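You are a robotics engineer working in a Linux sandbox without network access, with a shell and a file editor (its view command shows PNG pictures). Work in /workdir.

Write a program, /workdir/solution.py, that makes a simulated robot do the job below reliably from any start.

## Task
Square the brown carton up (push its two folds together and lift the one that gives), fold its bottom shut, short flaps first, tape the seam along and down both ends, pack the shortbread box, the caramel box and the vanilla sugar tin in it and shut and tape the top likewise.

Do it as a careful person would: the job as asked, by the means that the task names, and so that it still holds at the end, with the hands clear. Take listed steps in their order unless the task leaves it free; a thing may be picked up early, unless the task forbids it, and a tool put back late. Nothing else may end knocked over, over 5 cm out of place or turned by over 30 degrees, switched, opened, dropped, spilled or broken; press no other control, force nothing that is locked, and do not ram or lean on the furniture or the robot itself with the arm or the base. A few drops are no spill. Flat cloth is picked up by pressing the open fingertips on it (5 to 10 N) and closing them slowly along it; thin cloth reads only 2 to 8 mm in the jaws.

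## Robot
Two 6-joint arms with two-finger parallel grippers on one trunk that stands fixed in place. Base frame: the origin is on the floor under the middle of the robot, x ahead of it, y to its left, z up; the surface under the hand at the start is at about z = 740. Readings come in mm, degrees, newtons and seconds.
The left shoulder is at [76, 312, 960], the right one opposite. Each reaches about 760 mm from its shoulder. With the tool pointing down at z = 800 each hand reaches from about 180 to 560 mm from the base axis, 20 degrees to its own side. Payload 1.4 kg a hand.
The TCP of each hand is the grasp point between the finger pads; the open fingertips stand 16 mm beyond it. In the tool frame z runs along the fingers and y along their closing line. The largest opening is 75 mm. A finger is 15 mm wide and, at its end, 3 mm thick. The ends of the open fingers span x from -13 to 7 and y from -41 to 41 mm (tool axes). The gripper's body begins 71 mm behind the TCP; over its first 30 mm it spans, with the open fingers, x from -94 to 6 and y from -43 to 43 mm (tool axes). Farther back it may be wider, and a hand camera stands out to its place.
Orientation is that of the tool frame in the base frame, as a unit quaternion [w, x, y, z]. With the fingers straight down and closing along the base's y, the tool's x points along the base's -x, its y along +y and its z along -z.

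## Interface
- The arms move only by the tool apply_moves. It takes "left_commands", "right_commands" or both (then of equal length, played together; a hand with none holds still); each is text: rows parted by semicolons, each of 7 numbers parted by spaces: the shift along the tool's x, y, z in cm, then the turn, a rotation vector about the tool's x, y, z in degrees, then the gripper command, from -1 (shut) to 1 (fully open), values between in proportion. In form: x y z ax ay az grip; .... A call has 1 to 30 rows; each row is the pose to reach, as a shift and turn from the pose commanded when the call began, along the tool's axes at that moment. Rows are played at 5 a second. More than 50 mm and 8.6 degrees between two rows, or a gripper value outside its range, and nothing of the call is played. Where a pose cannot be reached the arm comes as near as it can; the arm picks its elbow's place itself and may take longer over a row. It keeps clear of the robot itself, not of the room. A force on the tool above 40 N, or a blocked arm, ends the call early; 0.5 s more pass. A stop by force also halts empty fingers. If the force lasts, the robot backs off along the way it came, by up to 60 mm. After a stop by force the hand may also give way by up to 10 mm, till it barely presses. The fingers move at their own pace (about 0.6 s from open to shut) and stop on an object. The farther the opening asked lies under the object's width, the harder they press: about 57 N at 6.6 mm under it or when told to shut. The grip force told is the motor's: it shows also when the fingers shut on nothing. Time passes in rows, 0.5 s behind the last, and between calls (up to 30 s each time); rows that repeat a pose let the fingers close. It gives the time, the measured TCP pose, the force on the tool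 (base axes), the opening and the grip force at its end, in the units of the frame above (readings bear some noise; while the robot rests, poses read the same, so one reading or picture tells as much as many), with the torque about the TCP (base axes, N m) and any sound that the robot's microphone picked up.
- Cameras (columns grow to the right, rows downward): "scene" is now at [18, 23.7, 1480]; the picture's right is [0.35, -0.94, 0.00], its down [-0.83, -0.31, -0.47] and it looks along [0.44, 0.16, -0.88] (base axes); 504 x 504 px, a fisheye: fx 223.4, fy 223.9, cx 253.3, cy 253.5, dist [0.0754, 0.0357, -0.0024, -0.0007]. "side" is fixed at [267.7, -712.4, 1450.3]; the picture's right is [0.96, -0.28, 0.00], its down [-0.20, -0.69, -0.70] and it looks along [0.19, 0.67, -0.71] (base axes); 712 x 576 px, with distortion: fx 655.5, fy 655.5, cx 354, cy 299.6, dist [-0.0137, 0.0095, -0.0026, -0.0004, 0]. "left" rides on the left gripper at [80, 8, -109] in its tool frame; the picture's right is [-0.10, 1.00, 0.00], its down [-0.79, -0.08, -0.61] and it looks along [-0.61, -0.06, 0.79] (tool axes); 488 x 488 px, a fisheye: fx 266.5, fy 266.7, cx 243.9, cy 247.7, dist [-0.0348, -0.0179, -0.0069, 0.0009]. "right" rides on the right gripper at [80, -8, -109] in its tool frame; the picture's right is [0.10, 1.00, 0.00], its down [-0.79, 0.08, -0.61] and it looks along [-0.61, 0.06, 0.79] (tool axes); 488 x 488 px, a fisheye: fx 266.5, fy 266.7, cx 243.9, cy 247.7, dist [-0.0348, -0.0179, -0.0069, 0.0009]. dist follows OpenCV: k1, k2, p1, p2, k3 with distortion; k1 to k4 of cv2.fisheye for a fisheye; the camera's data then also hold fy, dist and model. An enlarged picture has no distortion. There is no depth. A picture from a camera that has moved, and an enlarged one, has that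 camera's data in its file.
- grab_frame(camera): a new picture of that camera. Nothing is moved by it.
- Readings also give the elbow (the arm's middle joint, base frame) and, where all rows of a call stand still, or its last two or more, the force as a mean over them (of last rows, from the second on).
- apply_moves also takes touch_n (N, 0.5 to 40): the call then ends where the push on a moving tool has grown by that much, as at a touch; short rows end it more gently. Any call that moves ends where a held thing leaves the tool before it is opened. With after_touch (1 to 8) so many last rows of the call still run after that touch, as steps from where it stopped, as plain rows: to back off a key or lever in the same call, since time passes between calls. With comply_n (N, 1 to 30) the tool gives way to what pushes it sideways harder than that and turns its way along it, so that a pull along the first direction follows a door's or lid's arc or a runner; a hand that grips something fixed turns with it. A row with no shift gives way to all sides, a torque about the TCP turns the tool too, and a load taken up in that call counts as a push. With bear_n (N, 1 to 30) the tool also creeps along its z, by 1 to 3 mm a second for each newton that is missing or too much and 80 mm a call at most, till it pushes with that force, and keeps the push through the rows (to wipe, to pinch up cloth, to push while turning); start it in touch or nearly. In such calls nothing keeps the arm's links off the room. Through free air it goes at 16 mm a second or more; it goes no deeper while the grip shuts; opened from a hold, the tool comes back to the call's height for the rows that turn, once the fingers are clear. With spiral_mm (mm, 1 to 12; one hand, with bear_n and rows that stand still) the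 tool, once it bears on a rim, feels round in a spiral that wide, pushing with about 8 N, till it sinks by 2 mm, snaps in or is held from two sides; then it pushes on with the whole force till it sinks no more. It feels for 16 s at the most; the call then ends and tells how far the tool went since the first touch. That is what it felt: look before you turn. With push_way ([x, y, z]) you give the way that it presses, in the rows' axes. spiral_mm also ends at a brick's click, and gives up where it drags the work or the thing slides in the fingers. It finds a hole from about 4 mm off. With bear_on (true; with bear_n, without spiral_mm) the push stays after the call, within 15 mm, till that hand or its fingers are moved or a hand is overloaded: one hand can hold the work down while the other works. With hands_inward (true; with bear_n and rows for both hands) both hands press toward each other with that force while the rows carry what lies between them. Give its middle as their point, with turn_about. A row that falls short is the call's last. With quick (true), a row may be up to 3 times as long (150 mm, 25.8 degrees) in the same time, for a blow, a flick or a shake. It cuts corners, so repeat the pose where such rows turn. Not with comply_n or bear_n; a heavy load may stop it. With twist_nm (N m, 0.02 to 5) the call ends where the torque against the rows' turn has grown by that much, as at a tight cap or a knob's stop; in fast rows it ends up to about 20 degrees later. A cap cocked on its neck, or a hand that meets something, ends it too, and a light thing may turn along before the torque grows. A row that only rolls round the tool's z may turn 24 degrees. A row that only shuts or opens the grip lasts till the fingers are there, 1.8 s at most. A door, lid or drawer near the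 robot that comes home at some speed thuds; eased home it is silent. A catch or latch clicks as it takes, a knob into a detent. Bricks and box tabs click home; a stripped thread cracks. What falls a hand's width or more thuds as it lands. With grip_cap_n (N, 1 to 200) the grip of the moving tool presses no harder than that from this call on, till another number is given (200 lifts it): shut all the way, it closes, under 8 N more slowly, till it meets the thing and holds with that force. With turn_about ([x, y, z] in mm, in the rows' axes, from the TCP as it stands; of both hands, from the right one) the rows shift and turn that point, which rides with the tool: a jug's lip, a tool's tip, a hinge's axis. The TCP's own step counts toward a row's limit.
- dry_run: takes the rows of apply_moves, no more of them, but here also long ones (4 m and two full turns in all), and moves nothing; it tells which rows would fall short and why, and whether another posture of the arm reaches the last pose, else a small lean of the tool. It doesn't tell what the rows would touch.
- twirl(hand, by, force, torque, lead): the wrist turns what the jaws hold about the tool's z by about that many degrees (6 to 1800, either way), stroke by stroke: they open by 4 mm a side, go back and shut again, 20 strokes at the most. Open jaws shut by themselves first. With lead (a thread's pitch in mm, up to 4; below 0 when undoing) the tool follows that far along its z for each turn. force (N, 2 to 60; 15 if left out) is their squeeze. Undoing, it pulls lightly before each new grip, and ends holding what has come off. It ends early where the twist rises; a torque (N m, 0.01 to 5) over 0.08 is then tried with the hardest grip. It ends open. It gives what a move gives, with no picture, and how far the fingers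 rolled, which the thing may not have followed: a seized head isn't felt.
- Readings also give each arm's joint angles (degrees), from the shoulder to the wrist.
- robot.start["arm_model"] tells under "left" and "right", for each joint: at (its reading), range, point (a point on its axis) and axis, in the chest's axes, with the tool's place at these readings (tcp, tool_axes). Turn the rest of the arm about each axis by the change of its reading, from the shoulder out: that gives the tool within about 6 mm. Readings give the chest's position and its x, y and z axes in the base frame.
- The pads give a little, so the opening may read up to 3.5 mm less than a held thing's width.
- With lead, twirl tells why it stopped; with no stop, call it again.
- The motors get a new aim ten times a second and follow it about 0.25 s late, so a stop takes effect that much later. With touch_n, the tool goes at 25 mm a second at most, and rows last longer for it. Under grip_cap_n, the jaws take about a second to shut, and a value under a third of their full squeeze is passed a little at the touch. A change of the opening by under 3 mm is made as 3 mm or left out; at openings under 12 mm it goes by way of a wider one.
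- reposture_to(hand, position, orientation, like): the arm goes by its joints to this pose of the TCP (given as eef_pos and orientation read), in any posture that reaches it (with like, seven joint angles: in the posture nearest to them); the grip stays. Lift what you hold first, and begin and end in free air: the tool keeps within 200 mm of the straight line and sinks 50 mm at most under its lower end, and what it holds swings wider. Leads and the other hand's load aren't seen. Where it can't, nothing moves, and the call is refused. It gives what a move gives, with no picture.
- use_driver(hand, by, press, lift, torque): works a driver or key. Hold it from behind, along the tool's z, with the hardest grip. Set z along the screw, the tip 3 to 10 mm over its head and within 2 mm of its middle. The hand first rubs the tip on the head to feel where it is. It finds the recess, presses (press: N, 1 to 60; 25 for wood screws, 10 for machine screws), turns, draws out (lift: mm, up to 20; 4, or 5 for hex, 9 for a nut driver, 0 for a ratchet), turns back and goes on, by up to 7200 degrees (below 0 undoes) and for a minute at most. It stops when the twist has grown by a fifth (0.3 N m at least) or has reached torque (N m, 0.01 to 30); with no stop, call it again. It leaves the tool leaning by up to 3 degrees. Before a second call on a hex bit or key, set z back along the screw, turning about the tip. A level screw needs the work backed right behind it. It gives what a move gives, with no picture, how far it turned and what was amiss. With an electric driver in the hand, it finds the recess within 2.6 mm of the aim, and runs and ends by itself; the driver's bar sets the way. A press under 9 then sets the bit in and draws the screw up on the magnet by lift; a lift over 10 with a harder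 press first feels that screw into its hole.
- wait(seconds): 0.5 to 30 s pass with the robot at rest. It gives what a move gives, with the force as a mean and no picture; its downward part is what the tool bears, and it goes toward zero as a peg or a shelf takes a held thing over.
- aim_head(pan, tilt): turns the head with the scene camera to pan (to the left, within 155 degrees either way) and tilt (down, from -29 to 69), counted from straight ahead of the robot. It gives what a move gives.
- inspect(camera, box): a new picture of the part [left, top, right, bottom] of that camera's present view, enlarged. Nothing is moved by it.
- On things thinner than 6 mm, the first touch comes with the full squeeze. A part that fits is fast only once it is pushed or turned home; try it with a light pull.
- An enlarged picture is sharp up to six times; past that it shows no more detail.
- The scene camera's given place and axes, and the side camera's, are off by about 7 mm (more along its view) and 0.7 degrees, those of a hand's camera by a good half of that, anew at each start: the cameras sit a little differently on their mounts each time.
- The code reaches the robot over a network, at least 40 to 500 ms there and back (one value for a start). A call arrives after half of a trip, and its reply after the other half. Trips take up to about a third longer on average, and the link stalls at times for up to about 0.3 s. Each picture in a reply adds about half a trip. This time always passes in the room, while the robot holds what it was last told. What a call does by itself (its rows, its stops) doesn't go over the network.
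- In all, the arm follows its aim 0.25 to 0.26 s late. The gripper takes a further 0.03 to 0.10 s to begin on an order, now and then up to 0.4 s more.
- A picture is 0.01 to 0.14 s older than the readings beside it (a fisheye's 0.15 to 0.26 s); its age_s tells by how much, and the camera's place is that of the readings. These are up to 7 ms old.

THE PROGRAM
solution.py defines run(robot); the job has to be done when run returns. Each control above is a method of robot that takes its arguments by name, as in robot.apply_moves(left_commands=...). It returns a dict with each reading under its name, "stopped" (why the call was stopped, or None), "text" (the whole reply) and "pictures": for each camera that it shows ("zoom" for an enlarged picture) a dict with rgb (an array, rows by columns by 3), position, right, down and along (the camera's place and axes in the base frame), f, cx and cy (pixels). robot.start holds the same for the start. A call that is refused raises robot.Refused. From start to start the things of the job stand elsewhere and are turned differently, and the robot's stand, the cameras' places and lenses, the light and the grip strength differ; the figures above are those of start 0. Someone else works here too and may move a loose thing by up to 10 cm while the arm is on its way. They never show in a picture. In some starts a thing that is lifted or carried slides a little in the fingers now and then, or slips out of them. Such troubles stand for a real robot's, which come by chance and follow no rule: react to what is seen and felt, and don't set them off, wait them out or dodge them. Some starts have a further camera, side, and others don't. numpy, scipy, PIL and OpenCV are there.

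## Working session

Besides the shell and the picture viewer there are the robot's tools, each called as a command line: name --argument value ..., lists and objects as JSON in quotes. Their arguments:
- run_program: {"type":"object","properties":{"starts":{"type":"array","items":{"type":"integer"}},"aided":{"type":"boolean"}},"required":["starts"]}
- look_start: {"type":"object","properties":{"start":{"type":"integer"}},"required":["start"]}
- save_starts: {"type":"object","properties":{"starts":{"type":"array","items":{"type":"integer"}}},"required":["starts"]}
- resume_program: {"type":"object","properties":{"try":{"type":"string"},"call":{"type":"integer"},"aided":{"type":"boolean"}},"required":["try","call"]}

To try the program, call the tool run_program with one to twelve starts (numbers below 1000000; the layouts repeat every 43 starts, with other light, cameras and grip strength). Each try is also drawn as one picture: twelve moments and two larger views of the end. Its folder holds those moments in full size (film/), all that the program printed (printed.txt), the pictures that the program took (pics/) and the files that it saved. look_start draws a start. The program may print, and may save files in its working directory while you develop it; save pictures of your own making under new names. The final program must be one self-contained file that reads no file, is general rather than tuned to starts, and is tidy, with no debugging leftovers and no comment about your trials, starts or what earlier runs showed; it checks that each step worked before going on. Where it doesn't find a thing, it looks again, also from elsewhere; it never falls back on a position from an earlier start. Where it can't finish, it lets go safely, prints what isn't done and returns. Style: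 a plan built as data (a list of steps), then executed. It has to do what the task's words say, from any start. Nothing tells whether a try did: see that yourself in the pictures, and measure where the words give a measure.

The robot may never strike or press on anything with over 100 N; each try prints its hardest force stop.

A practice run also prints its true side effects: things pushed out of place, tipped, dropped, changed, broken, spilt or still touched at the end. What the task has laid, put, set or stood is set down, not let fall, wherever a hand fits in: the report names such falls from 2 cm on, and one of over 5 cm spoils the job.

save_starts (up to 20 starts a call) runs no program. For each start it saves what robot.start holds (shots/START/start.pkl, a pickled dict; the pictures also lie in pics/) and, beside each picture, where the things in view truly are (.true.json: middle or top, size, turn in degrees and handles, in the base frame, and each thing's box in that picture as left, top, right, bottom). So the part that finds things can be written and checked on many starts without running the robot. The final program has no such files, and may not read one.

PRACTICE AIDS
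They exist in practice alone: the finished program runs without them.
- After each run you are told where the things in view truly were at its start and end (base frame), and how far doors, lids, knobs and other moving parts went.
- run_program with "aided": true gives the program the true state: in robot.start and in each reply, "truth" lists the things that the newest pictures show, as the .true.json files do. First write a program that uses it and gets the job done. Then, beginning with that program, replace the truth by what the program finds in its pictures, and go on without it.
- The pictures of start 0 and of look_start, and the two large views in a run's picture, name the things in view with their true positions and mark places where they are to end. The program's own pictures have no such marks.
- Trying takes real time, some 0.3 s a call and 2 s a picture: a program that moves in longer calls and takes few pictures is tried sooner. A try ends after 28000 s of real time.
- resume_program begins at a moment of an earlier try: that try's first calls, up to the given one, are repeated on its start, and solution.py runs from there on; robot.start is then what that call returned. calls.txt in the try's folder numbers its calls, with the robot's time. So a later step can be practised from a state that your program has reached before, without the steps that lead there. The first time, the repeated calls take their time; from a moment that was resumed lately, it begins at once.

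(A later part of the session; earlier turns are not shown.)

```bash
cp /workdir/dev/final_build.py /workdir/solution.py; cd /workdir/runs; ls 121_start87 121_start87/film; ls 121_start109/pics | sed -n '30,75p' | grep png | tr '\n' ' '; sed -n '95,175p' 121_start109/calls.txt | cut -c1-40 | tr '\n' ';'; python3 - <<'EOF'
from PIL import Image
print(Image.open('/workdir/runs/121_start87/film.png').size)
EOF
```

```text
121_start87:
calls.txt
film
film.png
pics
printed.txt
solution.py

121_start87/film:
00_0s.png
01_44s.png
02_103s.png
03_141s.png
04_221s.png
05_368s.png
06_633s.png
07_792s.png
08_948s.png
09_1126s.png
10_1361s.png
11_1670s.png
035_left.png 039_left.png 042_left.png 046_left.png 053_right.png 057_right.png 060_right.png 064_right.png 068_right.png 072_right.png 076_right.png 080_right.png 083_right.png 087_right.png 094_scene.png 095_scene.png 096_zoom.png 097_scene.png 098_zoom.png 099_scene.png 100_zoom.png 101_zoom.png 102_zoom.png 95 181.7 s apply_moves;96 184.3 s apply_moves;97 186.0 s apply_moves;98 188.0 s apply_moves;99 190.2 s apply_moves;100 192.1 s apply_moves;101 194.7 s apply_moves;102 197.5 s apply_moves;103 200.2 s apply_moves;104 202.4 s apply_moves;105 205.0 s apply_moves;106 211.8 s apply_moves;107 214.3 s apply_moves;108 219.8 s apply_moves;109 221.8 s apply_moves;110 222.0 s inspect;111 229.0 s apply_moves;112 231.2 s apply_moves;113 231.4 s inspect;114 238.8 s apply_moves;115 239.9 s apply_moves;116 243.2 s apply_moves;117 246.0 s apply_moves;118 261.8 s wait;119 266.7 s apply_moves;120 270.3 s apply_moves;121 272.4 s apply_moves;122 272.6 s inspect;123 283.8 s apply_moves;124 284.1 s inspect;125 289.1 s apply_moves;126 289.4 s inspect;127 292.3 s apply_moves;128 294.9 s apply_moves;129 301.6 s apply_moves;130 304.2 s apply_moves;131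 306.0 s apply_moves;132 308.2 s apply_moves;133 313.1 s apply_moves;134 313.4 s inspect;135 321.4 s apply_moves;136 321.6 s inspect;137 323.6 s apply_moves;138 325.7 s apply_moves;139 331.7 s apply_moves;140 332.9 s wait;141 337.0 s apply_moves;142 341.9 s apply_moves;143 342.2 s inspect;144 348.9 s apply_moves;145 349.2 s inspect;146 351.2 s apply_moves;147 353.8 s apply_moves;148 359.6 s apply_moves;149 360.8 s wait;150 365.0 s apply_moves;151 370.9 s apply_moves;152 371.2 s inspect;153 374.7 s apply_moves;154 377.3 s apply_moves;155 377.6 s inspect;156 378.8 s inspect;157 381.1 s inspect;158 382.2 s inspect;159 387.7 s inspect;160 388.8 s inspect;161 394.6 s inspect;162 395.5 s inspect;163 401.2 s inspect;164 405.2 s apply_moves;165 406.4 s wait;166 406.7 s grab_frame;167 410.0 s apply_moves;168 412.6 s inspect;169 415.8 s apply_moves;170 417.4 s apply_moves;171 419.8 s apply_moves;172 421.6 s apply_moves;173 422.6 s apply_moves;174 423.6 s apply_moves;175 423.8 s inspect;(1280, 1000)
```

```bash
cd /workdir/dev; cat bench.py
```

```text
# ---------------------------------------------------------------- the bench

SURVEY_POSTURES = ((-4, 16, 107, 75, 40, -28), (-12, 5, 135, 25, 36, 48), (17, -26, 146, -3, 41, 58),
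                   (20, -17, 149, 7, 90, 78), (54, 22, 107, 48, 144, 19), (45, 38, 75, 65, 113, -9),
                   (54, 51, 49, 62, 95, 40), (56, -26, 98, 78, 99, 16), (31, -1, 123, 19, 129, -31),
                   (67, 11, 118, 48, 114, -94))
LOOKOUT_POSTURE = (-12, 100, 83, 90, 0)

SEAM = [(x, CARD) for x in range(-80, 81, 20)]
LEFT_END = [(HALF[0] + 2, z) for z in (-28, -33, -38)]

Form = namedtuple("Form", "pose size skew flaps", defaults=(None,))
Form.__doc__ = "How the carton is: lying, with its length, or standing, with its rim's height and its flaps' angles."
Match = namedtuple("Match", "spare pose number edges")
Match.__doc__ = "By how much one of some shapes beats the match it needs, its pose and number, and the picture's edges."


def with_flaps(form, angle, *sides):
    return form._replace(flaps=tuple(angle if side in sides else form.flaps[side] for side in range(4)))


def is_shut(form):
    return bool(form.flaps) and min(form.flaps) >= 90


def panels_of(form):
    return carton_panels(form.flaps, form.size, form.skew) if form.flaps else tube_panels(form.skew, form.size)


def flap_rim(corner, u, v):
    return np.vstack([line(corner, corner + v), line(corner + u, corner + u + v), line(corner + v, corner + u + v)])


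def looks_of(form):
    """The carton's edges that show in a picture, and how well they have to match it."""
    panels = panels_of(form)
    if not form.flaps:
        return (FLAT_CARTON, 0.35) if form.skew < 10 else (Shape(panels, plain=True), 0.25)
    if is_shut(form):
        walls = block(vec(*HALF, form.size / 2) + CARD / 2, (0, 0, (CARD - form.size) / 2))
        tape = block((HALF[0] + 2, 24, 25), (0, 0, CARD - 24.5))
        return Shape(walls + tape, Shape(walls).wire, True), 0.17
    lines = [flap_rim(*flap) for flap in panels[4:]]
    for (corner, u, v), angle in zip(panels, form.flaps):
        lines += [line(corner, corner + v), line(corner + v, corner + u + v)] + [line(corner, corner + u)] * (angle > 25)
    return Shape(panels, np.vstack(lines), True), 0.17


class Bench:
    """What is known of the table and the things on it, and the looks that keep it up to date."""

    def __init__(self, rig):
        self.rig, self.boxes = rig, rig.boxes
        self.edge, self.edges, self.gun = None, None, None
        self.forms, self.unseen = [], set()

    @property
    def form(self):
        return self.forms[0]

    @property
    def carton(self):
        return self.form.pose

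    def aside(self, *hands, wide=False):
        """Takes hands out of the head's view."""
        for hand in hands:
            s = SIGN[hand]
            self.rig.travel(hand, Pose((200, 560 * s, 1000), turn(Z, 60 * s) @ DOWN) if wide
                            else Pose((290, 390 * s, 1000), DOWN))

    def calibrate(self):
        """Finds, from pictures of the table by all cameras, how the arms and cameras differ from their readings."""
        rig = self.rig
        rig.adopt(rig.bias, Pose())
        self.boxes.update(low=(Pose((450, 0, 780)), vec(300, 700, 40)), high=(Pose((720, 0, 890)), vec(220, 700, 150)))
        rig.set_jaws(75, *HANDS)
        self.aside(*HANDS, wide=True)
        rig.call("aim_head", pan=0, tilt=58)
        rig.look()
        views = [rig.look(vec(450, y, TABLE), radius) for y, radius in ((-120, 340), (270, 350), (-480, 385))]
        shots = []
        for hand in HANDS:
            for q in SURVEY_POSTURES:
                rig.travel(hand, rig.bias[hand].true(tool_at(hand, q)))
                view = rig.snapshot(hand)
                shots.append((hand, rig.read(hand), view))
            self.aside(hand, wide=True)
        rig.adopt(*calibrate(views, shots))

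    def survey(self):
        """Finds the table's edge, the leaflet, the goods and the gun with their boards, and the flat carton."""
        self.aside(*HANDS, wide=True)
        view = self.rig.look()
        self.edge = table_edge(view)
        score, foot, lean = find_leaflet(Edges(view))
        if score < 0.5:
            raise Trouble("the leaflet was not found")
        sheet = vec(22, LEAFLET_WIDTH / 2, LEAFLET_HEIGHT / 2)
        self.boxes["leaflet"] = (foot * Pose(R=turn(Y, lean))).along(20, 0, sheet[2]), sheet
        middle = [self.find_goods(name) for name in GOODS][1]
        for name, size, load in (("goods board", GOODS_BOARD, middle), ("gun board", GUN_BOARD, self.find_gun(view))):
            guess = flat_pose(*load.p[:2], TABLE + size[2] / 2, load.yaw)
            self.boxes[name] = self.find(name, [(Shape(block(size / 2)[-1:]), 0.4, guess)], 30, 12)[0], size / 2
        self.expect(Form(flat_pose(415, -75, TABLE, -5), TALL + FLAP, 2))
        self.find_carton(140, 35)
        for name in ("low", "high"):
            self.boxes.pop(name, None)

    def find(self, name, candidates, shift, swing, hand=None):
        """The pose and the number of the best of some shapes, each given with the match it needs and a guess.

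        The first look is the head's, or that of a hand over the thing. The next ones go ever farther afield,
        and what they turn up is looked at closely; away from the guess it has to match better.
        """
        def match(view, moved, shift, swing):
            edges = Edges(view)
            fits = [fit(edges, shape, moved * guess, shift, swing, 5 + shift / 45) for shape, _, guess in candidates]
            spare = [score - needed for (score, _), (_, needed, _) in zip(fits, candidates)]
            return Match(max(spare), fits[np.argmax(spare)][1], np.argmax(spare), edges)

        def look(moved, shift):
            return self.rig.look(moved.at(middle), size + 0.6 * shift)

        def hints():
            yield match(look(Pose(), 125), Pose(), max(shift, 125), max(swing, 35))
            for y in (-70, -330, 190):
                there = Pose((400 - middle[0], y - middle[1], 0))
                view = look(there, 200)
                yield max((match(view, there.turned(Z, yaw, there.at(middle)), 160, 25) for yaw in (0, -45, 45)), key=spare_of)
            yield match(self.look_over(middle), Pose(), 125, 35)

        def verified(hint):
            guess = candidates[hint.number][2]
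            moved = hint.pose * guess.inv()
            close = match(look(moved, 20), moved, 15, 8)
            return close._replace(spare=close.spare - 0.03 * np.any(np.array(guess.gap(close.pose)) > (shift + 15, swing + 8)))

        points = np.vstack([guess.at(shape.wire[:, :3]) for shape, _, guess in candidates])
        middle, spare_of = (points.min(0) + points.max(0)) / 2, attrgetter("spare")
        size = np.linalg.norm(points - middle, axis=1).max()
        best = match(self.rig.glance(hand) if hand else look(Pose(), shift), Pose(), shift, swing)
        if best.spare < (0 if hand else 0.03):
            self.aside(*HANDS, wide=True)
            best = match(look(Pose(), shift), Pose(), shift, swing)
            for number, hint in enumerate(hints()):
                best = max(best, verified(hint), key=spare_of)
                if best.spare > (0.02 if number else 0):
                    break
        if best.spare < -0.04:
            raise Trouble("the %s was not found" % name)
        self.edges = best.edges
        return best.pose, best.number

    def look_over(self, point):
        """A picture of a place by the camera of the nearer hand."""
        hand = "left" if point[1] > 0 else "right"
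        x, y, _ = point - arm_base(hand)
        heading = np.clip(-SIGN[hand] * math.degrees(math.atan2(y, x)), -60, 40)
        self.rig.travel(hand, tool_at(hand, (heading, *LOOKOUT_POSTURE)))
        view = self.rig.glance(hand)
        self.aside(hand, wide=True)
        return view

    def level_at(self, point, board):
        """The height at which a thing rests: on its board, across the board's edge or on the table."""
        if board not in self.boxes:
            return BOARD_TOP
        frame, half = self.boxes[board]
        return np.interp(np.max(np.abs(frame.local(point)[:2]) - half[:2]), (-10, 30), (BOARD_TOP, TABLE))

    def find_goods(self, name):
        """Finds one of the goods by its colour and edges; one that has left the hand unseen may lie on any face."""
        (size, colour), upright = GOODS[name], Pose(R=turn(Y, 90))
        ways = [(size / 2, Pose()), (size[[0, 2, 1]] / 2, Pose()), (size / 2, upright)][:3 if name in self.unseen else 1]
        for attempt in range(3):
            if attempt:
                self.aside(*HANDS, wide=True)
            last = self.boxes[name][0].p if name in self.boxes else vec(500, 200, TABLE)
            view = self.rig.look() if attempt < 2 else self.look_over(last)
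            guess = spot(view, colour, BOARD_TOP + 0.7 * size[2])
            edges = Edges(self.rig.look(guess, 90) if attempt < 2 else view)
            fits = []
            for half, way in ways:
                extent = np.abs(way.R @ half)
                start = flat_pose(*guess[:2], self.level_at(guess, "goods board") + extent[2], 0)
                score, pose = fit(edges, Shape(block(extent)), start, extent[2] - 6, 90, 5)
                fits.append((score * (top_share(edges.view, pose, extent, colour) > 0.2), pose * way, half))
            score, pose, half = fits[np.argmax([found[0] + 0.08 * (found is fits[0]) for found in fits])]
            print('  goods',name[:5],[round(f[0],2) for f in fits],fm([*pose.p,pose.yaw]),fm([*TRUTH[name]['centre'],TRUTH[name]['yaw']]) if name in TRUTH else '')
            if score > 0.28:
                self.boxes[name] = pose, half
                return pose
        raise Trouble("the %s was not found" % name)

    def refind_goods(self, name, hand):
        """A closer look at one of the goods from a hand over it; the head looks for it if it is gone."""
        pose, half = self.boxes[name]
        level = flat_pose(*pose.p, Pose(R=aim(Z, cross(pose.R[:, 1], Z))).yaw)
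        way, view = level.inv() * pose, self.rig.glance(hand)
        extent = np.abs(way.R @ half)
        score, level = fit(Edges(view), Shape(block(extent)), level, 16, 10, 4)
        print('   refind %.2f top %.2f'%(score,top_share(view, level, extent, GOODS[name][1])), fm([*level.p[:2],level.yaw]), fm([*TRUTH[name]['centre'],TRUTH[name]['yaw']]) if name in TRUTH else '')
        if score < 0.3 or top_share(view, level, extent, GOODS[name][1]) < 0.2:
            raise Trouble("the %s is not where it was" % name)
        self.boxes[name] = level * way, half
        return level * way

    def in_carton(self, name):
        """Whether the right hand, from over the open carton, sees one of the goods in it."""
        inside = self.carton.at(level_grid((-90, 90), (-65, 65), 55 - SHORT, 3))
        return share(self.rig.glance("right"), inside, GOODS[name][1]) > 0.04

    def note_gun(self, pose):
        self.gun, self.boxes["gun"] = pose, (pose, vec(155, 62, 29))
        return pose

    def find_gun(self, view=None, hand=None):
        """The gun, by its colour in a whole picture, or else near where it was."""
        guess, shift, swing = self.gun, 20, 15
        if view:
            x, y, _ = spot(view, RED, 795)
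            guess = flat_pose(x, y, self.level_at(vec(x, y, 0), "gun board") + GUN_LEVEL, 0)
            shift, swing = 120, 180 if "gun" in self.unseen else 40
        return self.note_gun(self.find("tape gun", [(GUN, 0.45, guess)], shift, swing, hand)[0])

    def expect(self, *forms):
        """Notes the forms that the carton may have by now, the likeliest first."""
        corners = np.array([corner + a * u + b * v for corner, u, v in panels_of(forms[0]) for a in (0, 1) for b in (0, 1)])
        low, high = corners.min(0), corners.max(0)
        self.forms, self.boxes["carton"] = forms, (forms[0].pose.along(*(low + high) / 2), (high - low) / 2)

    def find_carton(self, shift=20, swing=10):
        """Finds the carton, and which of the expected forms it has; it is not shut unless it shows its tape."""
        forms = self.forms
        pose, best = self.find("carton", [(*looks_of(form), form.pose) for form in forms], shift, swing)
        self.expect(forms[best]._replace(pose=pose))
        if is_shut(self.form) and not all(map(is_shut, forms)) and not self.shows_tape(SEAM):
            self.expect(*(form for form in forms if not is_shut(form)))
            return self.find_carton(shift, swing)
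        return pose

    def measure_flap(self, side, angles):
        """Finds, in the last picture of the carton, which of some angles a flap has come to rest at."""
        def score(angle):
            form = with_flaps(self.form, angle, side)
            wire = looks_of(form)[0].seen_from(self.carton.local(self.edges.view.pose.p))
            match = self.edges.at(self.carton.at(wire[:, :3]), wire[:, 3:] @ self.carton.R.T, 1.5)
            return (match - 0.2) * len(wire) / 300 - 3 * self.edges.stray(placed(panels_of(form), self.carton))

        self.expect(with_flaps(self.form, max(angles, key=score), side))
        return self.form.flaps[side]

    def shows_tape(self, places):
        """Whether the last picture of the carton has tape at places on the seam's line: tinted or shiny beside the card."""
        def shades(y):
            points = self.carton.at([[(x, y + dy, z) for dy in (-6, 0, 6)] for x, z in places])
            return np.log(np.median(self.edges.view.sample(points), axis=1) + 10)

        steps = np.array([shades(0) - shades(y) for y in (-50, 50)])
        contrast = np.min(np.ptp(steps, axis=2) + np.maximum(steps.mean(2), 0), axis=0)
        print('   tape',fm(contrast,2))
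        return np.median(contrast) > 0.12
```

View /workdir/runs/121_start109/film.png

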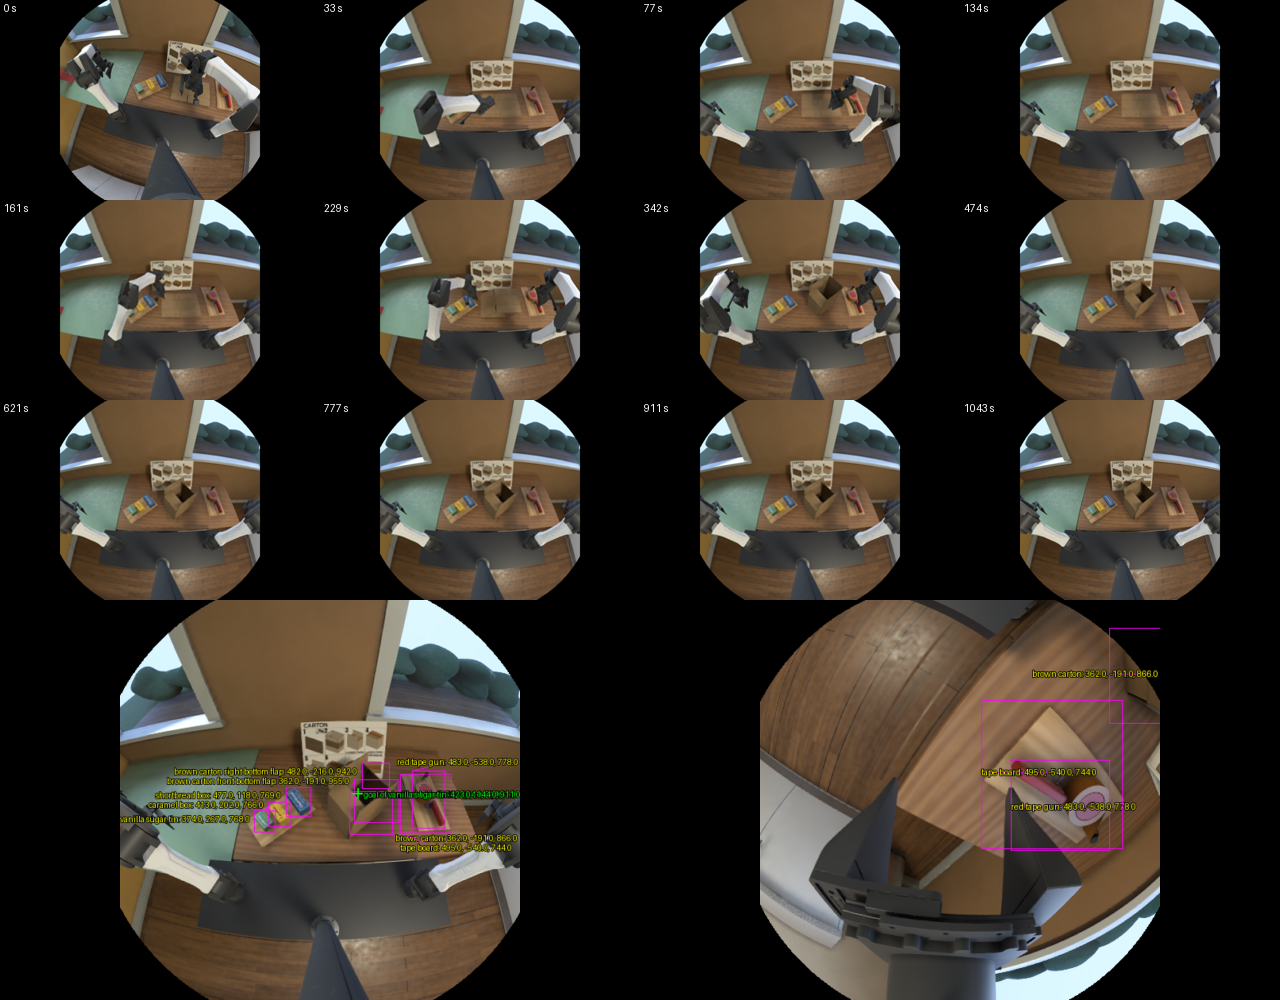

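View /workdir/runs/121_start117/film.png

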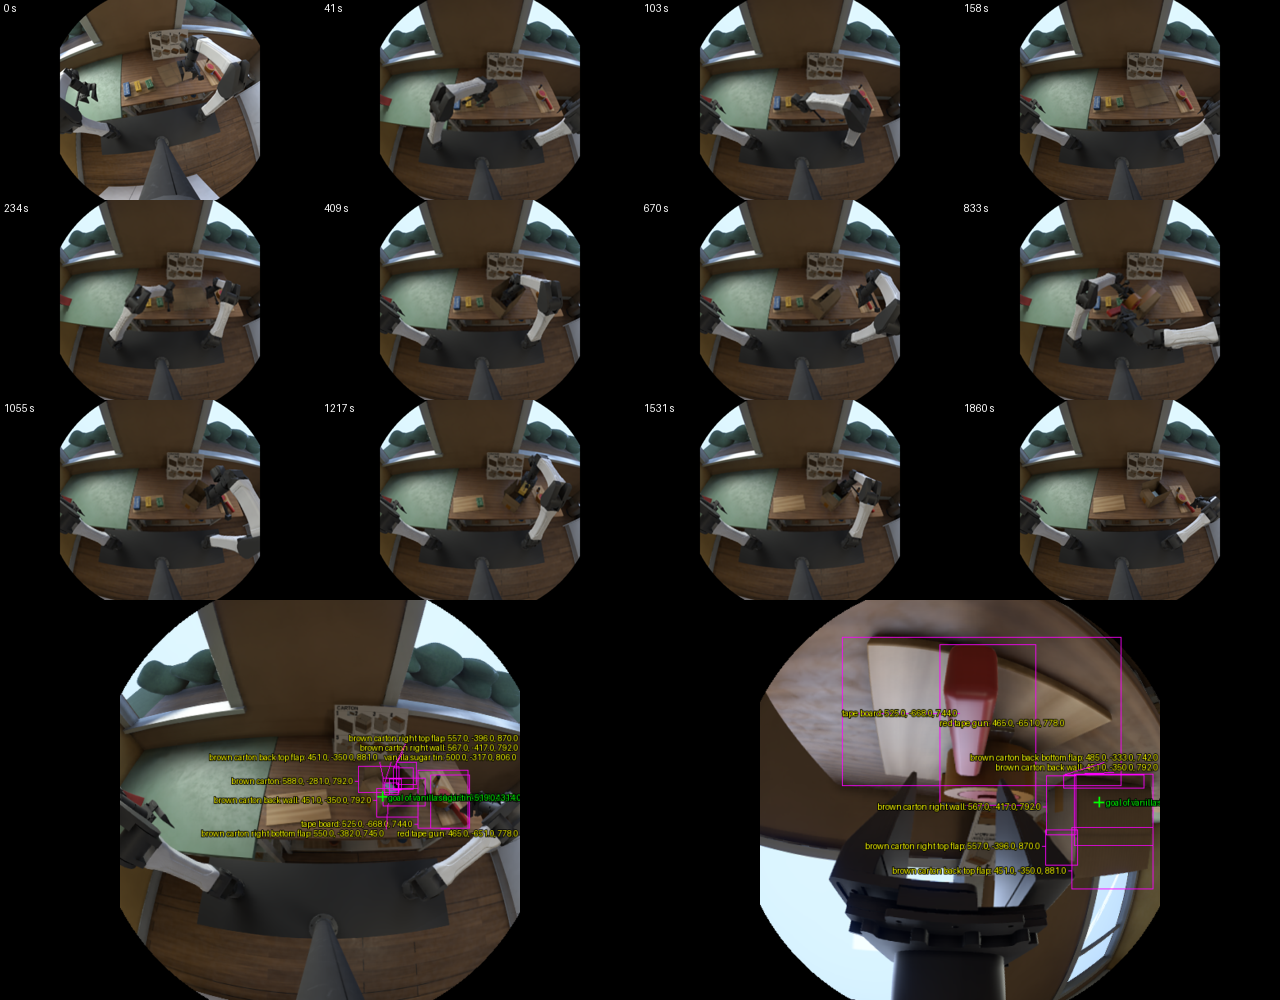

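```bash
cd /workdir/runs; python3 - <<'EOF'
from PIL import Image, ImageDraw
import glob
S=[87,91,94,98,101,105,113,118,120,124]
M=Image.new('RGB',(1600,640))
for i,s in enumerate(S):
    im=Image.open(sorted(glob.glob('121_start%d/film/*.png'%s))[-1]).convert('RGB'); w,h=im.size
    c=im.crop((int(.46*w),int(.30*h),int(.86*w),int(.70*h))).resize((320,320),Image.LANCZOS)
    ImageDraw.Draw(c).text((4,4),str(s),fill=(255,255,0)); M.paste(c,(320*(i%5),320*(i//5)))
M.save('/workdir/dev/ends121.png')
EOF
cd /workdir; cmp solution.py dev/final_build.py; python3 -B -c "import solution; print(len(solution.PLAN),'steps')"; grep -n "print(\|open(\|truth\|TRUTH\|PATIENCE" solution.py
```

```text
26 steps
2672:            print("Trying to %s: %s" % (what, trouble))
2682:            print("Not done:", "; ".join(what for what, *_ in PLAN[number:]))
2684:    print("The carton is packed and taped.")
```

View /workdir/dev/ends121.png

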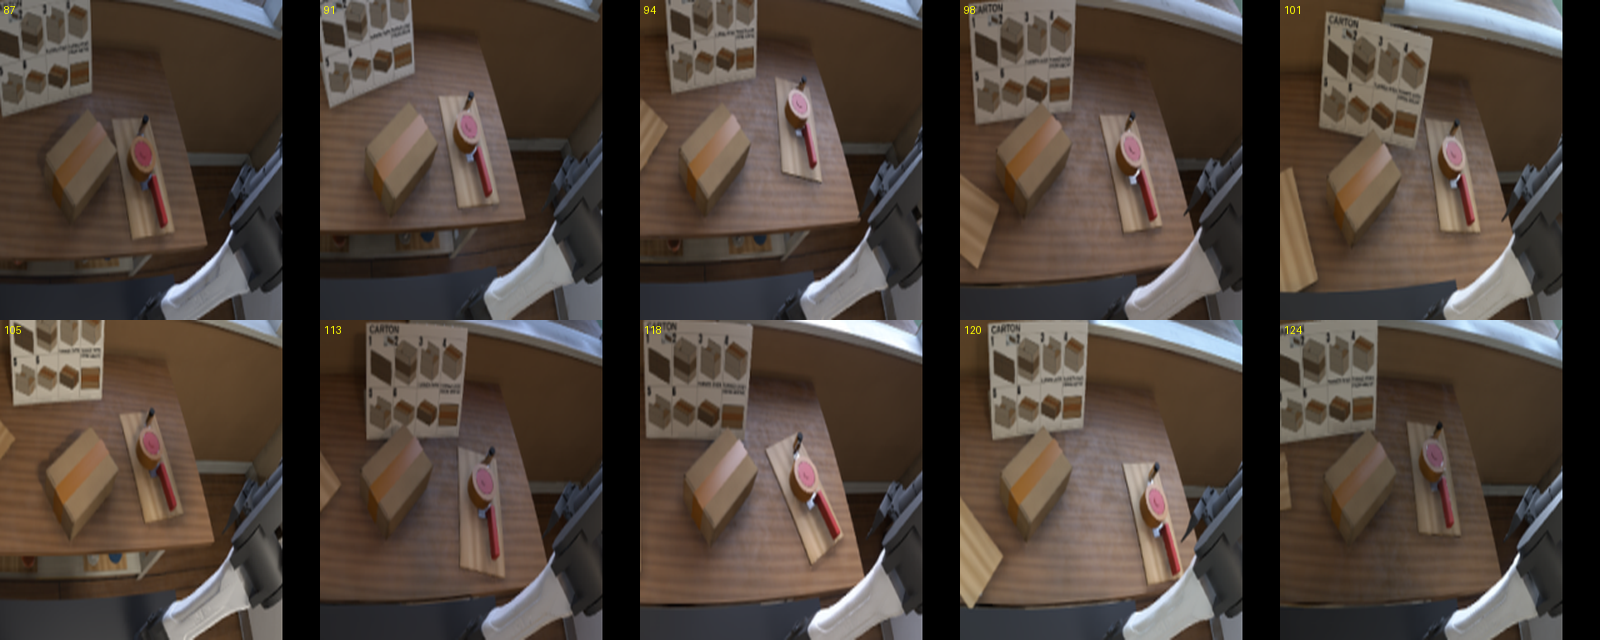

